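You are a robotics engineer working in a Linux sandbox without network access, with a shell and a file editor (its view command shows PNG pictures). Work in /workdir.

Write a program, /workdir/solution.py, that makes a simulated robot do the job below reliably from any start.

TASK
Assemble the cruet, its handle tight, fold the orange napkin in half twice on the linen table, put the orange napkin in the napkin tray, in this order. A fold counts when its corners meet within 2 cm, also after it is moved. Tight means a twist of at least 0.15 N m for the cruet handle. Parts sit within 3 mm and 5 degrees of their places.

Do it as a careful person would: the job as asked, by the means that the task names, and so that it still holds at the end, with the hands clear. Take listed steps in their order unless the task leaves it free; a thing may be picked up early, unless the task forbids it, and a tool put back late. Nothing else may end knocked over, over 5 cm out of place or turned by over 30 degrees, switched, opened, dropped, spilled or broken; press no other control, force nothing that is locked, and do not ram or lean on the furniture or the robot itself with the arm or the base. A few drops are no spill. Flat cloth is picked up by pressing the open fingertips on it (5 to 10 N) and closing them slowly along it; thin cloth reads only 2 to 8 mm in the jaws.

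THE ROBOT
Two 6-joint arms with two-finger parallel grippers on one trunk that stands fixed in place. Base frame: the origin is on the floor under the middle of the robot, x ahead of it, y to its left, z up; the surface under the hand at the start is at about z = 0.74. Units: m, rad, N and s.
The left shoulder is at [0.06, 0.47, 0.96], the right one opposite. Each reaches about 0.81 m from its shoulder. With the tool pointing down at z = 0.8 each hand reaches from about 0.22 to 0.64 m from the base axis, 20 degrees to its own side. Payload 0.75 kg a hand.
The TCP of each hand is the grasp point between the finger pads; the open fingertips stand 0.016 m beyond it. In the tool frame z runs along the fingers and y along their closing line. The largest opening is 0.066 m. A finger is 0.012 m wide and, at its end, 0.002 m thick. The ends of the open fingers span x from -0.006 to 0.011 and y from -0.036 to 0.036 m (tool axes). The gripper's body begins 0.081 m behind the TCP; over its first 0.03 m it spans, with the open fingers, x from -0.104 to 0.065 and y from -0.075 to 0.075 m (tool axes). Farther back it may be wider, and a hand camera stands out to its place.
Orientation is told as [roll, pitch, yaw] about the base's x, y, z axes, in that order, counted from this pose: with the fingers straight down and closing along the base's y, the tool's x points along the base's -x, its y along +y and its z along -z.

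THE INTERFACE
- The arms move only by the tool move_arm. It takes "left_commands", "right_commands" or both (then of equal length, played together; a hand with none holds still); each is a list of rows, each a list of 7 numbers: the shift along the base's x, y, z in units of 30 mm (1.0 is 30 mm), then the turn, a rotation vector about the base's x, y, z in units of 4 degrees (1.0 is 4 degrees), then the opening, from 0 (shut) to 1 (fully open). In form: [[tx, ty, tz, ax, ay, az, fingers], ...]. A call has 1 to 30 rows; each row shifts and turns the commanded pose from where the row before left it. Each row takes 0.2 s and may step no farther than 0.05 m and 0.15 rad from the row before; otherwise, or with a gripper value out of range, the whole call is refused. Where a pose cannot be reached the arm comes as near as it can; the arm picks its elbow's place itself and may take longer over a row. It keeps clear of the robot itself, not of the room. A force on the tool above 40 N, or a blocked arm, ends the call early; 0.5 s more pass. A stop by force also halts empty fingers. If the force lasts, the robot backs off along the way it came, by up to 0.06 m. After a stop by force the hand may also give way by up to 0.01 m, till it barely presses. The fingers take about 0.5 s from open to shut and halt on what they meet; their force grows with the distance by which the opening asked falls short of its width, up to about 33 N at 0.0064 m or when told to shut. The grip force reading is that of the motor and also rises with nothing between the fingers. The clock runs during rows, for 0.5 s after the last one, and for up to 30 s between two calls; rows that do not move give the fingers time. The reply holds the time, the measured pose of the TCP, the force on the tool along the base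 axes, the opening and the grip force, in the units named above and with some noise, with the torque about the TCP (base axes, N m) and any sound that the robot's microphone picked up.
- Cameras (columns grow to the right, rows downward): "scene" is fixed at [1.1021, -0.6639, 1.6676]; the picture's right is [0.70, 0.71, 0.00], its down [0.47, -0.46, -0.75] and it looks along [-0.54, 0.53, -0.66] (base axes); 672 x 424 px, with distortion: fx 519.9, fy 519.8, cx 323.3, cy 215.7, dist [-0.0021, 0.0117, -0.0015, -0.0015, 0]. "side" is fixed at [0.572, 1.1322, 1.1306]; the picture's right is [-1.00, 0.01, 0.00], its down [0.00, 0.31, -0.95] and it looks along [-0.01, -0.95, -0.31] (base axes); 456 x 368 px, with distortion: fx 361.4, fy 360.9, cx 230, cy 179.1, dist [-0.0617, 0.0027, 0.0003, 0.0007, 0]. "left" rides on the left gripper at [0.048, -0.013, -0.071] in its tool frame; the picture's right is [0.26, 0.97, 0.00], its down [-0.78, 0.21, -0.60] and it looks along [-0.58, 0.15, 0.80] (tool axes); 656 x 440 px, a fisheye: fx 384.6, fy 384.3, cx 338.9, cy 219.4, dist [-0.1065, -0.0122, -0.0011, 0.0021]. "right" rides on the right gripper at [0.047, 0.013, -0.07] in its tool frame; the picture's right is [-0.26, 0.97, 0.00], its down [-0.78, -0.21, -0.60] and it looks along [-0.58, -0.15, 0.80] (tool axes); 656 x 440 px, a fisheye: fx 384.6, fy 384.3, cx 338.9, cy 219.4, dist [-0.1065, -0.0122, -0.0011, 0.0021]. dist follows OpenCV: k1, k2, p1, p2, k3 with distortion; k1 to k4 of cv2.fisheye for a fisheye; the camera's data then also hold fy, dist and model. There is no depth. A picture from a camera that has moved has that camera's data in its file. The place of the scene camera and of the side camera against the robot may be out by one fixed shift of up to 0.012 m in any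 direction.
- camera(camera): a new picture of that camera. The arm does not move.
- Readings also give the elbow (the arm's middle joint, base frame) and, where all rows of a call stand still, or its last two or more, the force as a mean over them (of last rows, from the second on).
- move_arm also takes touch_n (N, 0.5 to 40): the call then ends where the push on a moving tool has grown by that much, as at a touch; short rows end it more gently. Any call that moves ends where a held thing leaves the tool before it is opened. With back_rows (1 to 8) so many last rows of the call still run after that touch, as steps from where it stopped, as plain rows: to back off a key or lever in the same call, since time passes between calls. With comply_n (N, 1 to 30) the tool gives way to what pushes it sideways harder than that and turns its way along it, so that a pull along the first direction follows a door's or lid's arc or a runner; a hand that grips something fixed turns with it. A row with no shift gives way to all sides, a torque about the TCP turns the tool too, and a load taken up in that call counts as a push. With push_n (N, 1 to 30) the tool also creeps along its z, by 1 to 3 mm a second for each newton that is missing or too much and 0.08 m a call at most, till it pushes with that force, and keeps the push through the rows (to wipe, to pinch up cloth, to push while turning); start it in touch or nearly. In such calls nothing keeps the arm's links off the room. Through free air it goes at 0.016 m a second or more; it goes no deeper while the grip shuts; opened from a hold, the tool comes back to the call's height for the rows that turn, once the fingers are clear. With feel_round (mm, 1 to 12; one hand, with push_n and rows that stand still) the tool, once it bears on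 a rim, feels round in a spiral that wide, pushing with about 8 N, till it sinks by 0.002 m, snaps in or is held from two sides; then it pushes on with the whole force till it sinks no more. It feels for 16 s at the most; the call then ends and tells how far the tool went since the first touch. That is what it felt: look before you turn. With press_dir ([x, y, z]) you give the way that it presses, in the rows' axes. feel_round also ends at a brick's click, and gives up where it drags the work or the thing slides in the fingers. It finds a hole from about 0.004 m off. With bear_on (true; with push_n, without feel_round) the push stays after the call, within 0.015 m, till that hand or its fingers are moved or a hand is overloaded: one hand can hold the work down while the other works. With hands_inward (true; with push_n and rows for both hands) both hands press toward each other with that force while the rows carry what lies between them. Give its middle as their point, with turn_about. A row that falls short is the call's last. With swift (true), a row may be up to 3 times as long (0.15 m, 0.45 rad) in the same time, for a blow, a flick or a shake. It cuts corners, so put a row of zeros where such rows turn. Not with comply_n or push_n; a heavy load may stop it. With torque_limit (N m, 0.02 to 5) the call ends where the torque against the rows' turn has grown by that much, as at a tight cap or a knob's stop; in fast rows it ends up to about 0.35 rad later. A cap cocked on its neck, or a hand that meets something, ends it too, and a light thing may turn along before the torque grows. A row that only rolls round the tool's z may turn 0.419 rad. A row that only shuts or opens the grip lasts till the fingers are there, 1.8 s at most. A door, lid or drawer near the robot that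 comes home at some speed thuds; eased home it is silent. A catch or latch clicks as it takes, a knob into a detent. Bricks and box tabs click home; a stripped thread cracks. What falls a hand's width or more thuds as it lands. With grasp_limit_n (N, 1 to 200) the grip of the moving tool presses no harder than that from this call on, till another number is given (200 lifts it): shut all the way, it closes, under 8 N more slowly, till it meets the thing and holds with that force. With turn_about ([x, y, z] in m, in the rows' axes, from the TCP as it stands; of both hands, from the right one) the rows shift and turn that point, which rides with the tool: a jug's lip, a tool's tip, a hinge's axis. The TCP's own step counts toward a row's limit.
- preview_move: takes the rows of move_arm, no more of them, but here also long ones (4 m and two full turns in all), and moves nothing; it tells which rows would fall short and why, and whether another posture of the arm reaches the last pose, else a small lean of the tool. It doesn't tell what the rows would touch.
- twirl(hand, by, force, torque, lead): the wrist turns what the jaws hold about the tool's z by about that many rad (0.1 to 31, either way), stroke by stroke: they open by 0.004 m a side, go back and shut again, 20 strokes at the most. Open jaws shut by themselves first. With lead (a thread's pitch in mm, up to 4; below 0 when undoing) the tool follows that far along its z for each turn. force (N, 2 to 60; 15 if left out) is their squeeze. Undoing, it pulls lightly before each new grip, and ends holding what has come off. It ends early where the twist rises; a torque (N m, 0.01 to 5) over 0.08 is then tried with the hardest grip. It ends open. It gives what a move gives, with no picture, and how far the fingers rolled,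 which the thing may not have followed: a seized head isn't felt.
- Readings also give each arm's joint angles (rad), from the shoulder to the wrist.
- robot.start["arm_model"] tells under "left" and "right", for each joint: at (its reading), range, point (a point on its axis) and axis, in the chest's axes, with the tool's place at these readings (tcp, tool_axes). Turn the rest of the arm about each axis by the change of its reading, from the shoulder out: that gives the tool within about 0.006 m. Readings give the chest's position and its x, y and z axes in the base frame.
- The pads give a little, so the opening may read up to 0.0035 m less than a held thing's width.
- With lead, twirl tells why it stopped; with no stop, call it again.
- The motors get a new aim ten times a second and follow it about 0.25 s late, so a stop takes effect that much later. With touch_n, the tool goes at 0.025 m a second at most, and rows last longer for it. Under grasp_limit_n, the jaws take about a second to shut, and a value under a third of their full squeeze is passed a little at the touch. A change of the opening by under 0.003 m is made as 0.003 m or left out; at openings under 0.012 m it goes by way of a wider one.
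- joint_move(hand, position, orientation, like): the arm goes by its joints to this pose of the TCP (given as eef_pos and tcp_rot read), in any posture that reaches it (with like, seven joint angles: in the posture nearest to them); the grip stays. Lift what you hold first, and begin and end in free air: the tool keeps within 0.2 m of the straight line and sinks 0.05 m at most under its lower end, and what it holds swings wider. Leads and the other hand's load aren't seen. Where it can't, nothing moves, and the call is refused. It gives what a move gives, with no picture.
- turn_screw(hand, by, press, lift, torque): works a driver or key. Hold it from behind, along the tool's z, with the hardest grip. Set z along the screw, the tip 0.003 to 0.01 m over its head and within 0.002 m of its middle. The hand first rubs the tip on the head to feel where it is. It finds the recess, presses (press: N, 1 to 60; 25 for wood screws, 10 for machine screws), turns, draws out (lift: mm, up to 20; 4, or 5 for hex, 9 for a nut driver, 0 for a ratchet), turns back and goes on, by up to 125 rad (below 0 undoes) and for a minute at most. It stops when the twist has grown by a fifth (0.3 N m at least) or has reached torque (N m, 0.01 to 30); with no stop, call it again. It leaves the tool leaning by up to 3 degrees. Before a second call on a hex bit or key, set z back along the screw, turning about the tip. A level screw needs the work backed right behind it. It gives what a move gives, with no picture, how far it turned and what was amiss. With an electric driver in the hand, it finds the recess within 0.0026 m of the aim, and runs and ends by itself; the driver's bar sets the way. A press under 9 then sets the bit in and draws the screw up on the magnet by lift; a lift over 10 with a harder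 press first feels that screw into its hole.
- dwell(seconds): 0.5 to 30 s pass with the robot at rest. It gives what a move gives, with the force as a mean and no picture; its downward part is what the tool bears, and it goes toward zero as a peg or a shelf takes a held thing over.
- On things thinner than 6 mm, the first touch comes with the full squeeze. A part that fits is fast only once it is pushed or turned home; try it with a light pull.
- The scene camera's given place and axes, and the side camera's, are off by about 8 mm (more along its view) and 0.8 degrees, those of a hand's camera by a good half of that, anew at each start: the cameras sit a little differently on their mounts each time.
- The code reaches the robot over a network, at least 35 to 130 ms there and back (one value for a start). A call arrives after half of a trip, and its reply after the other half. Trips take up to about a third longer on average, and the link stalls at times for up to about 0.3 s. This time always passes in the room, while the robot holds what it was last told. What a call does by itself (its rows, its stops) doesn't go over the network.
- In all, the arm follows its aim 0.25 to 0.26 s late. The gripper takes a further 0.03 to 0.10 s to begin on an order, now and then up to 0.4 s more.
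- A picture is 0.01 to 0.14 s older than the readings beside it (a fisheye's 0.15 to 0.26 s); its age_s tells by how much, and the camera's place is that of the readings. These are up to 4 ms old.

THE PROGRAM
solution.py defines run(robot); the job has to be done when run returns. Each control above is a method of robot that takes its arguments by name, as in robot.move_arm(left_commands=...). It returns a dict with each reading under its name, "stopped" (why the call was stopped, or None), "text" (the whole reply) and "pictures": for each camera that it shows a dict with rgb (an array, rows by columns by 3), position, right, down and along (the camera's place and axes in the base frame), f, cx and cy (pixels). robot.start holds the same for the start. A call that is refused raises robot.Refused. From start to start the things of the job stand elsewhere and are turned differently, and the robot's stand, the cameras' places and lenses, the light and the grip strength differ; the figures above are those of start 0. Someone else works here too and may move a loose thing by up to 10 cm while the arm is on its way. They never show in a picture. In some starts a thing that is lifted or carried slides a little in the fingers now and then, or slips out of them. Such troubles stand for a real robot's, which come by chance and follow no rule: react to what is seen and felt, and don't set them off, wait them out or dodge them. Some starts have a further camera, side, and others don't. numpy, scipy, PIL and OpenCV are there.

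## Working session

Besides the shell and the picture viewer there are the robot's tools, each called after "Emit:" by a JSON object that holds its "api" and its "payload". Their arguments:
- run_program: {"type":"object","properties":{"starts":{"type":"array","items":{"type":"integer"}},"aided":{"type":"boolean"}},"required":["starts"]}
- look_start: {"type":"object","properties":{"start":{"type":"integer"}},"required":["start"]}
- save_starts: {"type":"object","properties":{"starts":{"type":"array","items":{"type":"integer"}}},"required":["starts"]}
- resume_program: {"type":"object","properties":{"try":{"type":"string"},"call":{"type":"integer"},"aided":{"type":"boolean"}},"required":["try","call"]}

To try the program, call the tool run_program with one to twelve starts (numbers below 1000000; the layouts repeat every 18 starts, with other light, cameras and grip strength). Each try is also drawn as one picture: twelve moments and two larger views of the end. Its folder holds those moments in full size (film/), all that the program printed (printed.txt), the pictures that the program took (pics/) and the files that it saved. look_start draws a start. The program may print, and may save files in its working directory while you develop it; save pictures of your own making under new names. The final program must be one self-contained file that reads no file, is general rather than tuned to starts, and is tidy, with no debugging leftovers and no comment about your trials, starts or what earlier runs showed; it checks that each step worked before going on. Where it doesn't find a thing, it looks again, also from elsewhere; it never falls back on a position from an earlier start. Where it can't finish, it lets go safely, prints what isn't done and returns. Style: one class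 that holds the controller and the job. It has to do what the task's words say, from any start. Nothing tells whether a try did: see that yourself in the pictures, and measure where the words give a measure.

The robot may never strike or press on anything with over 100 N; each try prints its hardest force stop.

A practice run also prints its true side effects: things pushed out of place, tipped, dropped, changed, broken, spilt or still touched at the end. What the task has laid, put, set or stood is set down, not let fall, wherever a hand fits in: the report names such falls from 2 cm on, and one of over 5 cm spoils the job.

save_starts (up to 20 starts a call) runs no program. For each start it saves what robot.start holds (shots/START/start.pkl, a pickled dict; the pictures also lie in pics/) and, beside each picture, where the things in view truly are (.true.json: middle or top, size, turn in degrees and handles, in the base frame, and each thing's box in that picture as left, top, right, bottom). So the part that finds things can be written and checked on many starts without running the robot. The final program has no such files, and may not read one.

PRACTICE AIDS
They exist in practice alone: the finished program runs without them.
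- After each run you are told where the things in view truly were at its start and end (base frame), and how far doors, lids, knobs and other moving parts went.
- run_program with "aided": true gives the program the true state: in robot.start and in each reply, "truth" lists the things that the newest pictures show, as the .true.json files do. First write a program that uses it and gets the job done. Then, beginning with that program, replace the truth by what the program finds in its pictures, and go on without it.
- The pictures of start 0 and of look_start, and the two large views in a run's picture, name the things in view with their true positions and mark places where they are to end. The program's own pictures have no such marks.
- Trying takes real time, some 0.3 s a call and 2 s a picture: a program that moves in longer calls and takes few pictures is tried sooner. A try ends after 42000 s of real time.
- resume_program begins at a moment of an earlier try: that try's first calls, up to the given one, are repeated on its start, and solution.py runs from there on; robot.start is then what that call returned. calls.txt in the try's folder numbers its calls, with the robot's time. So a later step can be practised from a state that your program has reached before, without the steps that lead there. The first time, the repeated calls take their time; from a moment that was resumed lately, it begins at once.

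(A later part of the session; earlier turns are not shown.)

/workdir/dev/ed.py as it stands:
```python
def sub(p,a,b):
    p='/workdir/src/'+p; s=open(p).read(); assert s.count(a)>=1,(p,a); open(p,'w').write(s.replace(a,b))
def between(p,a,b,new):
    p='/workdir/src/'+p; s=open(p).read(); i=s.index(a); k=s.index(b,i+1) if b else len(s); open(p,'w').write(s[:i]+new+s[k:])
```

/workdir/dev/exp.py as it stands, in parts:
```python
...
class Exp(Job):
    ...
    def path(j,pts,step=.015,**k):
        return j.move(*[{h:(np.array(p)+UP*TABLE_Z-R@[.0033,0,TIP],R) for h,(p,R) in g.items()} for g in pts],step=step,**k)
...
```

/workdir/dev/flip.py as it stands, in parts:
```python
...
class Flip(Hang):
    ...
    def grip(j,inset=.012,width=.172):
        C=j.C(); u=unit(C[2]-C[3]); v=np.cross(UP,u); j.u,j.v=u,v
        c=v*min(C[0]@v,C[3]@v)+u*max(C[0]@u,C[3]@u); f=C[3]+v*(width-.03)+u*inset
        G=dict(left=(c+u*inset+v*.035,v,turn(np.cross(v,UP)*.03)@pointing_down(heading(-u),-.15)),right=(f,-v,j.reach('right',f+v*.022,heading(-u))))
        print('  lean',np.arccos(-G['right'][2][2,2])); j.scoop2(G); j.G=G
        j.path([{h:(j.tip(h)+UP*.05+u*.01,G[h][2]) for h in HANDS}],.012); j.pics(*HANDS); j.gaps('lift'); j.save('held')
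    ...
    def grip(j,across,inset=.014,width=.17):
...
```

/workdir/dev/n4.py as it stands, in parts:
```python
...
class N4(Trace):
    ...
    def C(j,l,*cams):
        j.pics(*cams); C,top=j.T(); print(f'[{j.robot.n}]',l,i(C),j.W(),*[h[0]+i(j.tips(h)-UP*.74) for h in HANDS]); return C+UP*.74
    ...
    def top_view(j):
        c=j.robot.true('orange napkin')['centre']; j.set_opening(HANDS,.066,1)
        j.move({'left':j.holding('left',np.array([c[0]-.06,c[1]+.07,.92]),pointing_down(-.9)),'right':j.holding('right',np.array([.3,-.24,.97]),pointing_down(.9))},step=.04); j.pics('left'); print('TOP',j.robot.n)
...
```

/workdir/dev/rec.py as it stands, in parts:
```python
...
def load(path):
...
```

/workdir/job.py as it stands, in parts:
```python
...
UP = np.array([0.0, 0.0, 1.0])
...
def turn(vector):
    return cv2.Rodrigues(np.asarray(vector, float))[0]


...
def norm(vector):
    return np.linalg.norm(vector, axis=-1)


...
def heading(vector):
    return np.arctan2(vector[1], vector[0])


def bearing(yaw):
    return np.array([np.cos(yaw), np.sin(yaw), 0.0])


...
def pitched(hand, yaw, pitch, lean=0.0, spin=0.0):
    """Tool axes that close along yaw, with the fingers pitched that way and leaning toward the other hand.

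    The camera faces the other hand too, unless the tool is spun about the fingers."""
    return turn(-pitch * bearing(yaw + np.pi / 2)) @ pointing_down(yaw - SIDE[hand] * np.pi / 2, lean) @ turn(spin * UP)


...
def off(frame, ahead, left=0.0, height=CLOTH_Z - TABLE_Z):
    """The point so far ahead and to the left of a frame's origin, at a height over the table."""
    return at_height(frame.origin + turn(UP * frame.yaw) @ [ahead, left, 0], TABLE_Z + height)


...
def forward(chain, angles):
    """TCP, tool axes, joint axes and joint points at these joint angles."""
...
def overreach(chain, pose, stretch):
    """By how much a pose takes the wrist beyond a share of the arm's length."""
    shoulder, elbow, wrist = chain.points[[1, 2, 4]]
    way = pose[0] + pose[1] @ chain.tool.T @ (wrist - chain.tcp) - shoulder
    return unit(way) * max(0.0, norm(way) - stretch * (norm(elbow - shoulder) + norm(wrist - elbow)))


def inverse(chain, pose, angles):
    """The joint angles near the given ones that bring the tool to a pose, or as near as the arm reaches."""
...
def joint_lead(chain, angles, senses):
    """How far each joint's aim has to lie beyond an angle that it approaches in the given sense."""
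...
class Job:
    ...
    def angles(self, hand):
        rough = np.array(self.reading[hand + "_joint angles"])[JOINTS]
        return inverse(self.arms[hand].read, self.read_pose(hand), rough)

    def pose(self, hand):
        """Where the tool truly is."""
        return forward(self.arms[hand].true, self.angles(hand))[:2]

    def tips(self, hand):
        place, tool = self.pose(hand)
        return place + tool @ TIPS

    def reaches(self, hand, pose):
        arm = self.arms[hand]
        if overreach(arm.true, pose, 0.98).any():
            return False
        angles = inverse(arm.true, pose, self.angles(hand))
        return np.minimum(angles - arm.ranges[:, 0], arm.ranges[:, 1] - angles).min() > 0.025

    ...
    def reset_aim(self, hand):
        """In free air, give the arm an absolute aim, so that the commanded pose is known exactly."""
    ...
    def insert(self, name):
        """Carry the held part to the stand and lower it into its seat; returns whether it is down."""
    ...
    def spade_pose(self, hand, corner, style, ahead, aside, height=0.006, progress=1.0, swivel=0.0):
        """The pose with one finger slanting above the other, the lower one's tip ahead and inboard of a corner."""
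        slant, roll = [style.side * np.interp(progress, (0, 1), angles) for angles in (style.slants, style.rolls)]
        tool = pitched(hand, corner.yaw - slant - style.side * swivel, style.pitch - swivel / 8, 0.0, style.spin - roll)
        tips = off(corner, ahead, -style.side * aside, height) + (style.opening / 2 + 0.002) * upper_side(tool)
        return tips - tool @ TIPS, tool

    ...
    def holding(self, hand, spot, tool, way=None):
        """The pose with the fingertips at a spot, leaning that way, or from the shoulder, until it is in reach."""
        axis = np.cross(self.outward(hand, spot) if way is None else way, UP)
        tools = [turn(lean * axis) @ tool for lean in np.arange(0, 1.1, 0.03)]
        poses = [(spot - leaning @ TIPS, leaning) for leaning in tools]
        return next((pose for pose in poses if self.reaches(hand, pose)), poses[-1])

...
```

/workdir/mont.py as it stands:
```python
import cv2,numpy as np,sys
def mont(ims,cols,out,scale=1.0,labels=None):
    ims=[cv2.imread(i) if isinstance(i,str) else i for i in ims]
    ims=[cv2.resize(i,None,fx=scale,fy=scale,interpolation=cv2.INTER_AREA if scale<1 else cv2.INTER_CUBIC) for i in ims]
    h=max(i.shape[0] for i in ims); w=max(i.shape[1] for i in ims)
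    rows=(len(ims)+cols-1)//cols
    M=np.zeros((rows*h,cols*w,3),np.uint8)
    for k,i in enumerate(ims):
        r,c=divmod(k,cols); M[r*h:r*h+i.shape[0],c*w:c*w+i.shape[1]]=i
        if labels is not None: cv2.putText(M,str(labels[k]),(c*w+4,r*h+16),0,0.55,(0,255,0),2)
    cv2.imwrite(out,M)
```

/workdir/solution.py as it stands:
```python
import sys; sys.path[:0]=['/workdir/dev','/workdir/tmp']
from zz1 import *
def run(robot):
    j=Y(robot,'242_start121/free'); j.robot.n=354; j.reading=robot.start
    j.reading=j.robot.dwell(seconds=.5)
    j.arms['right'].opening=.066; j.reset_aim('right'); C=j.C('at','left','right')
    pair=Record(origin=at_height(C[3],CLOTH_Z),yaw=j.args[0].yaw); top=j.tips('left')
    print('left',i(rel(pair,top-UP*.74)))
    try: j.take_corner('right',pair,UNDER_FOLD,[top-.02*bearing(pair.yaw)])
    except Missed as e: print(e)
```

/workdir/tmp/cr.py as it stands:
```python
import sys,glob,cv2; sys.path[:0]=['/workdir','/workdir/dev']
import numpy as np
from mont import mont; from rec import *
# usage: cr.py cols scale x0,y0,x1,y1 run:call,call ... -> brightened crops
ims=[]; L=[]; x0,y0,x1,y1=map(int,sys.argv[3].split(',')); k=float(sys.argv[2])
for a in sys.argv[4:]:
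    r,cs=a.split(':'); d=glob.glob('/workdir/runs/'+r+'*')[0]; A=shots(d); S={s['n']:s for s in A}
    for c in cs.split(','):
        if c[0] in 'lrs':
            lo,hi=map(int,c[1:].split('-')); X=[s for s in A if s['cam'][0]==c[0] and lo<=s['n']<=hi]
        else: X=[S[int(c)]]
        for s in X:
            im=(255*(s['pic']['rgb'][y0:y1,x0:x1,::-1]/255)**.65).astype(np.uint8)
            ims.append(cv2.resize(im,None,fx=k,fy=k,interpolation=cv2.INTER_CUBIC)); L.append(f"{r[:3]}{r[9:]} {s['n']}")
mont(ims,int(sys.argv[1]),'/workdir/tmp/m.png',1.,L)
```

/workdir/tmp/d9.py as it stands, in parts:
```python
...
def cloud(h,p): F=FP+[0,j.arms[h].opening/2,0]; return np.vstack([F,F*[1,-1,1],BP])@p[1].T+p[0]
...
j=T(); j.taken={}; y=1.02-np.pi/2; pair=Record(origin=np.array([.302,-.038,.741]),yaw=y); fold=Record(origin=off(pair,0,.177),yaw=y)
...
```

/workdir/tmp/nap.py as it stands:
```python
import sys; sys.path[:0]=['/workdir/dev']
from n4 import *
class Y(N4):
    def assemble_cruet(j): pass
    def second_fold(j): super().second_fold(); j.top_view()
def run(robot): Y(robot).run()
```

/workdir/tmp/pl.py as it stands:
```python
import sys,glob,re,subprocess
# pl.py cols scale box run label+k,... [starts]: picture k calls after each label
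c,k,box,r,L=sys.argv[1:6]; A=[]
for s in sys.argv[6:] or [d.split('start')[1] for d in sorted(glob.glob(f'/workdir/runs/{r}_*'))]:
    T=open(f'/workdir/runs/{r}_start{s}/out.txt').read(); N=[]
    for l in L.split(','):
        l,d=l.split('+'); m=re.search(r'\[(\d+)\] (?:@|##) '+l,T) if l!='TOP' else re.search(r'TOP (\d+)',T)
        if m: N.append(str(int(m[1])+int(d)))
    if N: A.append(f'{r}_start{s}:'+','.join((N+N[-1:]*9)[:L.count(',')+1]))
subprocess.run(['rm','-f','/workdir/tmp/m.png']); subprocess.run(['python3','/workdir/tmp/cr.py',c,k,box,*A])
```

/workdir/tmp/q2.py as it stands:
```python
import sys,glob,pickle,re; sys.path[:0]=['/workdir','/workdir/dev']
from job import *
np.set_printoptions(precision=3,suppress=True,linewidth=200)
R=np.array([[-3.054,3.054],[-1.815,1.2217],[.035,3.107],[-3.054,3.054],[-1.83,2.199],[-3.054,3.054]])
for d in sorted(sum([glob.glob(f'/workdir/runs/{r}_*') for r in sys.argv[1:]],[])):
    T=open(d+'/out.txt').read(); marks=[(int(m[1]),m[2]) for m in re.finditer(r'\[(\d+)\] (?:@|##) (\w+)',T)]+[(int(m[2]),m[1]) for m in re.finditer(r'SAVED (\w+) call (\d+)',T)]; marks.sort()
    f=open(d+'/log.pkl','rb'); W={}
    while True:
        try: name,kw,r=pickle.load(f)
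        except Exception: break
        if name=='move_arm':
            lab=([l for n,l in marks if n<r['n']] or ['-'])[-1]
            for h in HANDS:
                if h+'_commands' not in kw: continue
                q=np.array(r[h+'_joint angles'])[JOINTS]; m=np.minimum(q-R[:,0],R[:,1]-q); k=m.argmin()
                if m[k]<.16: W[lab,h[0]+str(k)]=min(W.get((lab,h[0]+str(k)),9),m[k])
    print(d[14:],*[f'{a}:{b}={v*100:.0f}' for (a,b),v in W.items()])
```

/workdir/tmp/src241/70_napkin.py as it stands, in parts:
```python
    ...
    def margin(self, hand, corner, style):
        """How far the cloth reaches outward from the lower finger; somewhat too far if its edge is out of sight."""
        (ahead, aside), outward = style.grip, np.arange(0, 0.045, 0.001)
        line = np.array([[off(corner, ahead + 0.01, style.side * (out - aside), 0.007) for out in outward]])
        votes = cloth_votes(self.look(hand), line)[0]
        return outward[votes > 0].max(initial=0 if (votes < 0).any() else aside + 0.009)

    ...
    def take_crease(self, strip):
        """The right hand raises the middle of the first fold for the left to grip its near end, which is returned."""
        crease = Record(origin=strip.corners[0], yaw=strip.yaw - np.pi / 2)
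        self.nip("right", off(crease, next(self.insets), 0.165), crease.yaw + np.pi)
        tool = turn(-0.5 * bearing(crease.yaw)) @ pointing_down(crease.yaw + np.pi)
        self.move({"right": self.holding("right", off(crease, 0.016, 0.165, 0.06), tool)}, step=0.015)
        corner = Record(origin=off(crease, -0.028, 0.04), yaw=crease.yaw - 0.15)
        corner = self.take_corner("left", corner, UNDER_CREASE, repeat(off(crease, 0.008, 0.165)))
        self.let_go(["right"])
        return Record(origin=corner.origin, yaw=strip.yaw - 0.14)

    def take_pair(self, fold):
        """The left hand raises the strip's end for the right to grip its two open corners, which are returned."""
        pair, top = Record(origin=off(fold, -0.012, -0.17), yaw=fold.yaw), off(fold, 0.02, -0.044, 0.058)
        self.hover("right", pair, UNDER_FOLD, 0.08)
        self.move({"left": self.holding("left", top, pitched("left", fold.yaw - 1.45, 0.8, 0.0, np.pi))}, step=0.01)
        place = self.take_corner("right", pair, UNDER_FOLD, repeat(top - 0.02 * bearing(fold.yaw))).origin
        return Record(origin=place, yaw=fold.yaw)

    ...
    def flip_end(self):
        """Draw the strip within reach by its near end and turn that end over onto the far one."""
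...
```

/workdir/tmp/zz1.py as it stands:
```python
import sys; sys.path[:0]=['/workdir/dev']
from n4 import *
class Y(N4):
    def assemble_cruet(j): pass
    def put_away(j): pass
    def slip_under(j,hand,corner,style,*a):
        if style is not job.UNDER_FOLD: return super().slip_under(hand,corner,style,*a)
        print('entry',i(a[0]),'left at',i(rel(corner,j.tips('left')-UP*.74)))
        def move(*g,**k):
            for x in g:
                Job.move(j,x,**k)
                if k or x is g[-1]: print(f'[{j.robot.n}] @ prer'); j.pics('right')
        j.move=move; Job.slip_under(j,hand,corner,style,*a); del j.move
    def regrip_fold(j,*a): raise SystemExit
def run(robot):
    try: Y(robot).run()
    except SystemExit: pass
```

```bash
cd /workdir && cat dev/dry.py; cat > tmp/d10.py <<'E'
exec(open('/workdir/tmp/d9.py').read().split("j.insets=")[0])
import copy
def test(tag,pc,K,fy,da=0.02,dl=-.044,lyaw=-1.45,**kw):
    st=copy.copy(UNDER_FOLD); vars(st).update(kw)
    fold=Record(origin=np.array([*K,.741]),yaw=fy); top=off(fold,da,dl,.058); pc=np.array([*pc,.741])
    j.arms['left'].opening=.002; j.arms['right'].opening=st.opening
    L=j.holding('left',top,pitched('left',fy+lyaw,.8,0,np.pi)); raised=top-.02*bearing(fy)
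    c=Record(origin=pc,yaw=heading(raised-pc)-np.pi/2); entry=norm((raised-pc)[:2])-st.gap; out=[]
    q=np.array([1.19,1.,1.,-.87,1.04,.86]); CL=cKDTree(cloud('left',L))
    for p in ((-0.02, entry - 0.008, 0.035, 0), (-0.022, entry, st.height, 0), (0.018, entry, st.height, 0),(0.018, entry - 0.04, 0.006, 0.67), st.grip):
        P=j.spade_pose('right',c,st,*p); q=inverse(j.arms['right'].true,P,q); C=cloud('right',P)
        out.append(f'q{(1.2217-q[1])*100:.0f} o{norm(overreach(j.arms["right"].true,P,.98))*1e3:.0f} g{CL.query(C)[0].min()*1e3:.0f} z{(C[3000:,2].min()-.74)*1e3:.0f}')
    print(tag,f'yaw {c.yaw:.2f}',' | '.join(out))
fy=-.69
bad=((.331,.015),np.array([.453,.070])-(turn(UP*fy)@[.02,-.044,0])[:2],fy); good=((.326,-.029),np.array([.432,.054])-(turn(UP*fy)@[.02,-.044,0])[:2],fy)
if __name__=='__main__':
  test('good',*good); test('bad',*bad)
  for s in (.9,1.,1.1,1.2): test(f'slant{s}',*bad,slants=(s,.5))
  for s in (.9,1.): test(f'pitch{s}',*bad,pitch=s)
  for s in (.0,-.02): test(f'da{s}',*bad,da=s)
  for s in (.02,.03): test(f'gap{s}',*bad,gap=s)
E
python3 tmp/d10.py
```

```text
"""offline kinematic check"""
from n4 import *
BOX=np.array([(x,y,z) for x in (-.104,-.07,-.035,0,.035,.065) for y in np.linspace(-.075,.075,7) for z in(-.081,-.111) if abs(x)<.04 or abs(y)<.03]+[(0,0,z) for z in(.016,-.02,-.05)])
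BB=[(np.array(a)/1e3,np.array(b)/1e3) for a,b in (((-28,-75,-111),(28,75,-81)),((-104,-25,-115),(65,25,-81)),((-25,-30,-81),(28,30,-42)),((-10,-12,-42),(14,12,0)),((-35,-35,-200),(35,35,-111)))]
PT=np.vstack([np.stack(np.meshgrid(*[np.linspace(p,q,7) for p,q in zip(a,b)]),-1).reshape(-1,3) for a,b in BB])
def boxgap(p,q):
    L=(p[0]+PT@p[1].T-q[0])@q[1]; o=9
    for a,b in BB: d=np.abs(L-(a+b)/2)-(b-a)/2; o=min(o,(norm(np.maximum(d,0))+np.minimum(d.max(1),0)).min())
    return o
class Dry(N4):
    def __init__(j,state='080*/ahead'):
        vars(j).update(pickle.load(open(glob.glob('/workdir/runs/'+state+'.pkl')[0],'rb'))); j.robot=Record(n=0)
        for h in HANDS: j.arms[h].true=j.arms[h].read; j.arms[h].ranges=np.array([[-3.054,3.054],[-1.815,1.2217],[.035,3.107],[-3.054,3.054],[-1.83,2.199],[-3.054,3.054]])
        j.q={h:j.arms[h].read.rest.copy() for h in HANDS}; j.quiet=True; j.tag=''; j.stand_back(); j.quiet=False
    def angles(j,h): return j.q[h]
    def reset_aim(j,h): pass
    def follow(j,paths,**k):
        S={h:[] for h in paths}; gap=9
        for r in range(max(map(len,paths.values()))):
            for h,p in paths.items():
                a=j.arms[h]; q=j.q[h]=inverse(a.true,p[r],j.q[h]); B=p[r][0]+BOX@p[r][1].T; m=np.minimum(q-a.ranges[:,0],a.ranges[:,1]-q)
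                tray=np.linalg.norm(np.maximum(0,np.abs(B-[.445,.32,.74])-[.118,.118,.03]),axis=1).min(); cr=np.hypot(np.maximum(0,np.linalg.norm(B[:,:2]-[.489,-.324],axis=1)-.077),np.maximum(0,B[:,2]-.83)).min()
                S[h].append((q[4],m.min(),m.argmin(),norm(overreach(a.true,p[r],.98)),min(B[:,0].min(),(p[r][0]-.185*p[r][1][:,2])[0]),B[:-3,2].min()-.74,tray,cr))
            gap=min(gap,boxgap(*map(j.pose,HANDS))); who=''
        if not j.quiet:
            for h,s in S.items():
                s=np.array(s)
                if (j.tag or '-') in os.environ.get('TAG',j.tag or '-'): print(f'{j.tag:8s}{h[0]} q5 {s[:,0].min():5.2f} lim {s[:,1].min():5.2f}(j{int(s[s[:,1].argmin(),2])}) over {s[:,3].max()*1e3:3.0f} x {s[:,4].min()*1e3:3.0f} z {s[:,5].min()*1e3:3.0f} tray {s[:,6].min()*1e3:3.0f} cruet {s[:,7].min()*1e3:3.0f} gap {gap*1e3:3.0f}',j.q[h][3:].round(1),who if gap<.03 else '')
good yaw -0.76 q24 o0 g24 z63 | q15 o0 g12 z34 | q21 o0 g3 z34 | q21 o0 g25 z41 | q33 o0 g64 z45
bad yaw -1.00 q-6 o17 g18 z63 | q-11 o26 g4 z34 | q-6 o3 g3 z34 | q-10 o10 g16 z41 | q8 o0 g56 z45
slant0.9 yaw -1.00 q0 o2 g22 z63 | q-11 o11 g4 z34 | q5 o0 g4 z34 | q-7 o5 g17 z41 | q8 o0 g56 z45
slant1.0 yaw -1.00 q9 o0 g20 z63 | q-2 o0 g7 z34 | q11 o0 g6 z34 | q-3 o1 g19 z41 | q8 o0 g56 z45
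slant1.1 yaw -1.00 q15 o0 g15 z63 | q5 o0 g9 z34 | q16 o0 g9 z34 | q1 o0 g20 z41 | q8 o0 g56 z45
slant1.2 yaw -1.00 q20 o0 g11 z63 | q11 o0 g5 z34 | q20 o0 g10 z34 | q3 o0 g21 z41 | q8 o0 g56 z45
pitch0.9 yaw -1.00 q-9 o15 g30 z58 | q-13 o25 g12 z29 | q-7 o1 g12 z29 | q-13 o12 g20 z29 | q2 o0 g64 z33
pitch1.0 yaw -1.00 q-11 o15 g35 z47 | q-16 o25 g24 z18 | q-9 o1 g20 z18 | q-15 o15 g27 z18 | q-3 o0 g72 z22
da0.0 yaw -0.85 q2 o0 g23 z63 | q-11 o9 g7 z34 | q3 o0 g3 z34 | q2 o0 g22 z41 | q15 o0 g56 z45
da-0.02 yaw -0.68 q13 o0 g23 z63 | q2 o0 g16 z34 | q9 o0 g4 z34 | q10 o0 g27 z41 | q22 o0 g58 z45
gap0.02 yaw -1.00 q-6 o8 g23 z63 | q-11 o17 g8 z34 | q2 o0 g10 z34 | q-2 o1 g27 z41 | q8 o0 g56 z45
gap0.03 yaw -1.00 q2 o0 g28 z63 | q-11 o9 g18 z34 | q7 o0 g18 z34 | q3 o0 g33 z41 | q8 o0 g56 z45
```

```bash
cd /workdir && python3 - <<'E'
import sys; sys.path.insert(0,'dev')
from ed import *
between('70_napkin.py','    def slip_under(','    def margin(','''    def slip_under(self, hand, corner, style, entry):
        """Slip the lower finger under a raised edge, so far from its corner, and slide it to where it is to grip."""
        def in_reach(point):
            poses = [self.spade_pose(hand, corner, style, *point, swivel=t * style.swivel) for t in np.arange(9) / 12]
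            return next((pose for pose in poses if self.reaches(hand, pose)), poses[-1])

        self.arms[hand].opening = style.opening
        goals = [{hand: in_reach(point)} for point in (
            (-0.02, entry - 0.008, 0.035, 0), (-0.022, entry, style.height, 0), (0.018, entry, style.height, 0),
            (0.018, max(entry - 0.04, style.grip[1]), 0.006, 0.67), style.grip)]
        self.move(*goals[:2])
        self.move(*goals[2:], step=0.01)

''')
E
./build.sh; cat > tmp/y2.py <<'E'
import sys; sys.path[:0]=['/workdir/dev','/workdir/tmp']
from zz1 import *
class Z(Y):
    regrip_fold=N4.regrip_fold
def run(robot):
    j=Z(robot,'242_start121/free'); j.robot.n=354; j.reading=robot.start; fy=j.args[0].yaw
    j.arms['right'].opening=.066; j.arms['left'].opening=0; top=j.tips('left')
    j.reset_aim('right'); a=j.arms['left']; q=j.angles('left')
    a.aim=forward(a.read,q+joint_lead(a.read,q,np.sign(q-inverse(a.true,(j.pose('left')[0]-.03*UP,j.pose('left')[1]),q))))[:2]
    fold=Record(origin=off(Record(origin=top,yaw=fy),-.02-.03,.044),yaw=fy)
    j.C('before')
    pair=j.take_pair(fold); j.C('after'); j.regrip_fold(fold,pair); j.flip_end(); j.top_view()
E
cp tmp/y2.py solution.py
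```

```text
(no output)
```

Emit:
{"api": "resume_program", "payload": {"try": "241_start121", "call": 353, "aided": true}}

```text
start 121: the program crashed; ended at 647 s after 41 calls; force stops 1, the hardest at 62 N; side effects: dinner napkin is still touched; picture: runs/245_start121/film.png
truly, at the start (base frame, m): salt pot middle [0.355, -0.272, 0.775], turned -90.0 degrees; pepper pot middle [0.355, -0.342, 0.775], turned -90.0 degrees; oregano pot middle [0.433, -0.45, 0.775], turned -90.0 degrees; mustard pot middle [0.352, -0.418, 0.775], turned -90.0 degrees; cruet column middle [0.5, -0.45, 0.771], turned -90.0 degrees; cruet handle middle [0.55, -0.42, 0.764], turned -90.0 degrees; orange napkin middle [0.399, -0.019, 0.741], its own corners [[0.197, 0.131, 0.741], [0.252, -0.22, 0.741], [0.599, -0.165, 0.741], [0.546, 0.177, 0.741]], 98% lying open; linen table top [0.545, -0.02, 0.74], turned -90.0 degrees; napkin tray top [0.445, 0.32, 0.745], turned -90.0 degrees; cruet stand middle [0.489, -0.324, 0.783], turned -90.0 degrees; cruet tray middle [0.445, -0.36, 0.746], turned -90.0 degrees; napkin tray middle [0.445, 0.32, 0.755], turned -90.0 degrees
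truly, at the end (base frame, m): salt pot middle [0.517, -0.364, 0.787], turned -149.0 degrees; pepper pot middle [0.519, -0.298, 0.787], turned -112.0 degrees; oregano pot middle [0.453, -0.295, 0.787], turned -103.0 degrees; mustard pot middle [0.451, -0.362, 0.787], turned -62.0 degrees; cruet column middle [0.485, -0.329, 0.783], turned -100.0 degrees; cruet handle middle [0.485, -0.33, 0.831], turned -55.0 degrees; orange napkin middle [0.41, -0.06, 0.757], its own corners [[0.28, -0.077, 0.867], [0.559, -0.178, 0.742], [0.56, -0.184, 0.741], [0.277, -0.079, 0.865]], 43% lying open; linen table top [0.545, -0.02, 0.74], turned -90.0 degrees; napkin tray top [0.445, 0.32, 0.745], turned -90.0 degrees; napkin tray middle [0.445, 0.32, 0.755], turned -90.0 degrees; cruet stand middle [0.485, -0.33, 0.783], turned -92.0 degrees; cruet tray middle [0.446, -0.36, 0.746], turned -90.0 degrees
Traceback (most recent call last):
  File "solution.py", line 12, in run
    pair=j.take_pair(fold); j.C('after'); j.regrip_fold(fold,pair); j.flip_end(); j.top_view()
                                                                    ~~~~~~~~~~^^
  File "/workdir/dev/n4.py", line 86, in flip_end
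    j.args=a; j.save('held2'); r=super().flip_end(*a); j.stage=2; j.state(f'fold2 span {j.span:.3f}'); j.save('fold2'); return r
                                 ~~~~~~~~~~~~~~~~^^^^
  File "/workdir/job.py", line 1752, in flip_end
    self.check_hold(HANDS)
    ~~~~~~~~~~~~~~~^^^^^^^
  File "/workdir/job.py", line 1577, in check_hold
    raise Missed("the napkin is not in the fingers")
job.Missed: the napkin is not in the fingers
```

```bash
cd /workdir && cp job.py solution.py; cat runs/245_start121/out.txt; python3 tmp/q2.py 245; python3 tmp/pl.py 4 0.6 0,0,656,440 245 prer+-2,prer+1,prer+3,prer+5,prer+7,prel+-2,prel+1,TOP+0
```

```text
[356] before [[336,10,2],[607,-203,2],[606,-209,1],[331,15,1]] w[18,659] l[453,70,58] r[331,-6,58]
[357] @ free w[18,659] [[-21,64,2],[-28,66,1]] 78
SAVED free call 357
[361] fit 1.13 moved [-6,-9] 0 true 0[6,3] 3[0,2]
entry 128 left at [21,138,47]
[363] @ prer
[365] @ prer
[367] @ prer
[369] @ prer
[371] margin 21 moved 0 tip [21,25,9] 0[14,5,28] 3[12,2,29]
[373] shut w[18,20] r 0[-7,-3,-29] 3[-5,-1,-29]
[375] after [[333,9,32],[602,-202,2],[600,-208,1],[332,6,31]] w[18,20] l[429,88,47] r[350,8,8]
SAVED pair call 375
[377] drop w[18,20] l  at[35,138,24] [[353,13,2],[355,7,1]]
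[384] fit 1.07 moved [-3,4] 50 true
[385] @ prel
  ** [387] stopped in row 2 (left hand): the force on the tool passed its limit at 62 N (the readings are from after the 
[388] margin 15 moved 0 tip [-16,-95,-1]
[389] shut w[10,20] l 
SAVED held2 call 390
  ** [395] stopped in row 3 (left hand): the held thing left the tool; the commanded pose is now the measured one
245_start121 free:r1=6 prer:r1=4Traceback (most recent call last):
  File "/workdir/tmp/cr.py", line 11, in <module>
    else: X=[S[int(c)]]
             ~^^^^^^^^
KeyError: 383
```

View /workdir/tmp/m.png

```text
The path /workdir/tmp/m.png does not exist. Please provide a valid path.
```

```bash
cd /workdir && cat > tmp/q1.py <<'E'
import sys,glob,pickle; sys.path[:0]=['/workdir','/workdir/dev']
from rec import *; from job import *
d,lo,hi,h=sys.argv[1],int(sys.argv[2]),int(sys.argv[3]),sys.argv[4]; o='right' if h=='left' else 'left'
for name,kw,r in load('/workdir/runs/'+d):
    if name in('move_arm','joint_move') and lo<=r['n']<=hi:
        print(r['n'],name[0],len(kw.get(h+'_commands',[])),r[h+'_eef_pos'],r[h+'_tcp_rot'],r[h+'_joint angles'],r[h+'_wrist_force'],'O',r[o+'_eef_pos'],r[o+'_wrist_force'],[x for x in r['text'].split('\n') if not x.startswith(('left_','right_','chest','t:','left j','right j'))])
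E
python3 tmp/q1.py 245_start121 376 390 left | cut -c1-600; python3 tmp/cr.py 4 0.6 0,0,656,440 245_start121:l376-390,r378-390,s376-392
```

```text
376 m 4 [0.4325, 0.1058, 0.7719] [-0.817, 0.056, -0.529] [0.492, 0.93, 0.0, 1.299, 0.895, 1.197, -0.485] [-1.8, -1.1, 15.0] O [0.3463, 0.0036, 0.7751] [4.2, 10.7, -7.9] []
378 m 8 [0.4425, 0.1292, 0.7831] [-0.799, 0.059, -0.532] [0.447, 0.897, 0.0, 1.311, 0.853, 1.234, -0.485] [1.0, -2.2, -6.7] O [0.3463, 0.0036, 0.7752] [3.8, 11.0, -7.0] []
379 m 7 [0.446, 0.1297, 0.8532] [-0.806, 0.069, -0.526] [0.442, 0.773, 0.0, 1.292, 0.826, 1.339, -0.367] [-0.8, -1.2, -6.5] O [0.3463, 0.0036, 0.7752] [2.8, 11.2, -7.9] []
380 m 14 [0.4382, 0.1737, 0.8232] [-0.15, 0.34, 0.876] [0.517, 0.567, 0.0, 1.613, 0.459, 0.92, 1.143] [-1.1, 0.9, -6.1] O [0.3463, 0.0036, 0.7752] [3.9, 10.6, -7.8] []
381 m 0 [0.4382, 0.1738, 0.8233] [-0.15, 0.341, 0.875] [0.517, 0.567, 0.0, 1.613, 0.459, 0.92, 1.143] [0.1, 2.3, -6.7] O [0.3634, 0.0173, 0.8127] [-0.9, -1.5, -6.6] []
383 m 2 [0.4239, 0.1597, 0.8021] [-0.146, 0.335, 0.874] [0.562, 0.597, 0.0, 1.644, 0.473, 0.852, 1.155] [1.5, -1.4, 4.0] O [0.3634, 0.0173, 0.8128] [0.1, -1.0, -7.1] []
385 m 7 [0.3654, 0.076, 0.7683] [-0.608, 0.351, 0.686] [0.773, 0.609, 0.0, 1.944, 1.623, 0.353, 0.054] [-10.0, 17.2, 23.8] O [0.3638, 0.0172, 0.8128] [-0.9, -1.9, -7.0] []
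387 m 14 [0.3684, 0.074, 0.7679] [-0.62, 0.375, 0.679] [0.759, 0.621, 0.0, 1.934, 1.646, 0.382, 0.03] [-16.4, 19.7, 22.5] O [0.3641, 0.0166, 0.8127] [-1.1, -3.5, 1.5] ['stops so far: 1, the hardest at 62 N', 'stopped in row 2 (left hand): the force on the tool passed its limit at 62 N (the readings are from after the stop); the commanded pose is now the measured one']
389 m 12 [0.4213, 0.1228, 0.7734] [-0.616, 0.318, 0.668] [0.599, 0.616, 0.0, 1.894, 1.396, 0.436, 0.113] [5.1, -4.0, 0.8] O [0.3641, 0.0166, 0.8127] [-1.5, -3.1, 2.3] ['stops so far: 1, the hardest at 62 N']
```

View /workdir/tmp/m.png

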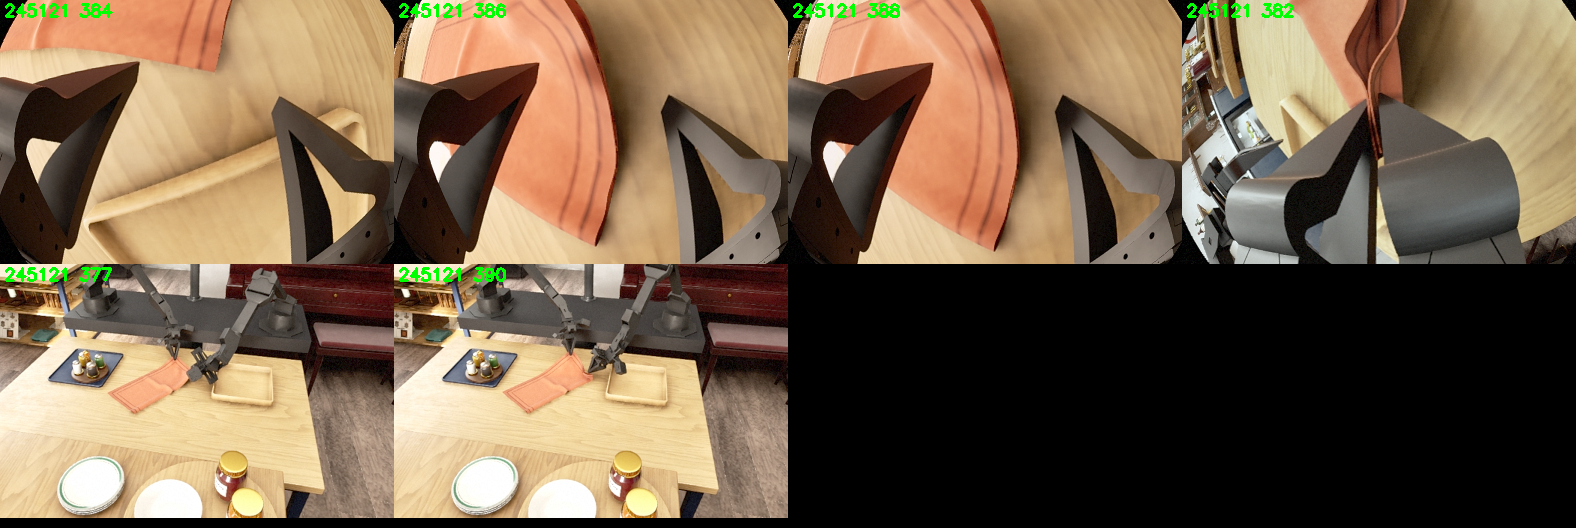

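```bash
cd /workdir && python3 - <<'E'
import sys; sys.path.insert(0,'dev')
from ed import *
sub('70_napkin.py','''        return Record(origin=corner.origin, yaw=strip.yaw - 0.14)
''','''        drawn_in = max((corner.origin - crease.origin) @ bearing(strip.yaw) - 0.035, 0)
        return Record(origin=corner.origin - drawn_in * bearing(strip.yaw), yaw=strip.yaw - 0.14)
''')
sub('70_napkin.py','''"""The right hand raises the middle of the first fold for the left to grip its near end, which is returned."""''','''"""The right hand raises the middle of the first fold for the left to grip its end; returns where to hold it."""''')
E
./build.sh; python3 dev/lint.py x; cp tmp/nap.py solution.py
```

```text
(no output)
```

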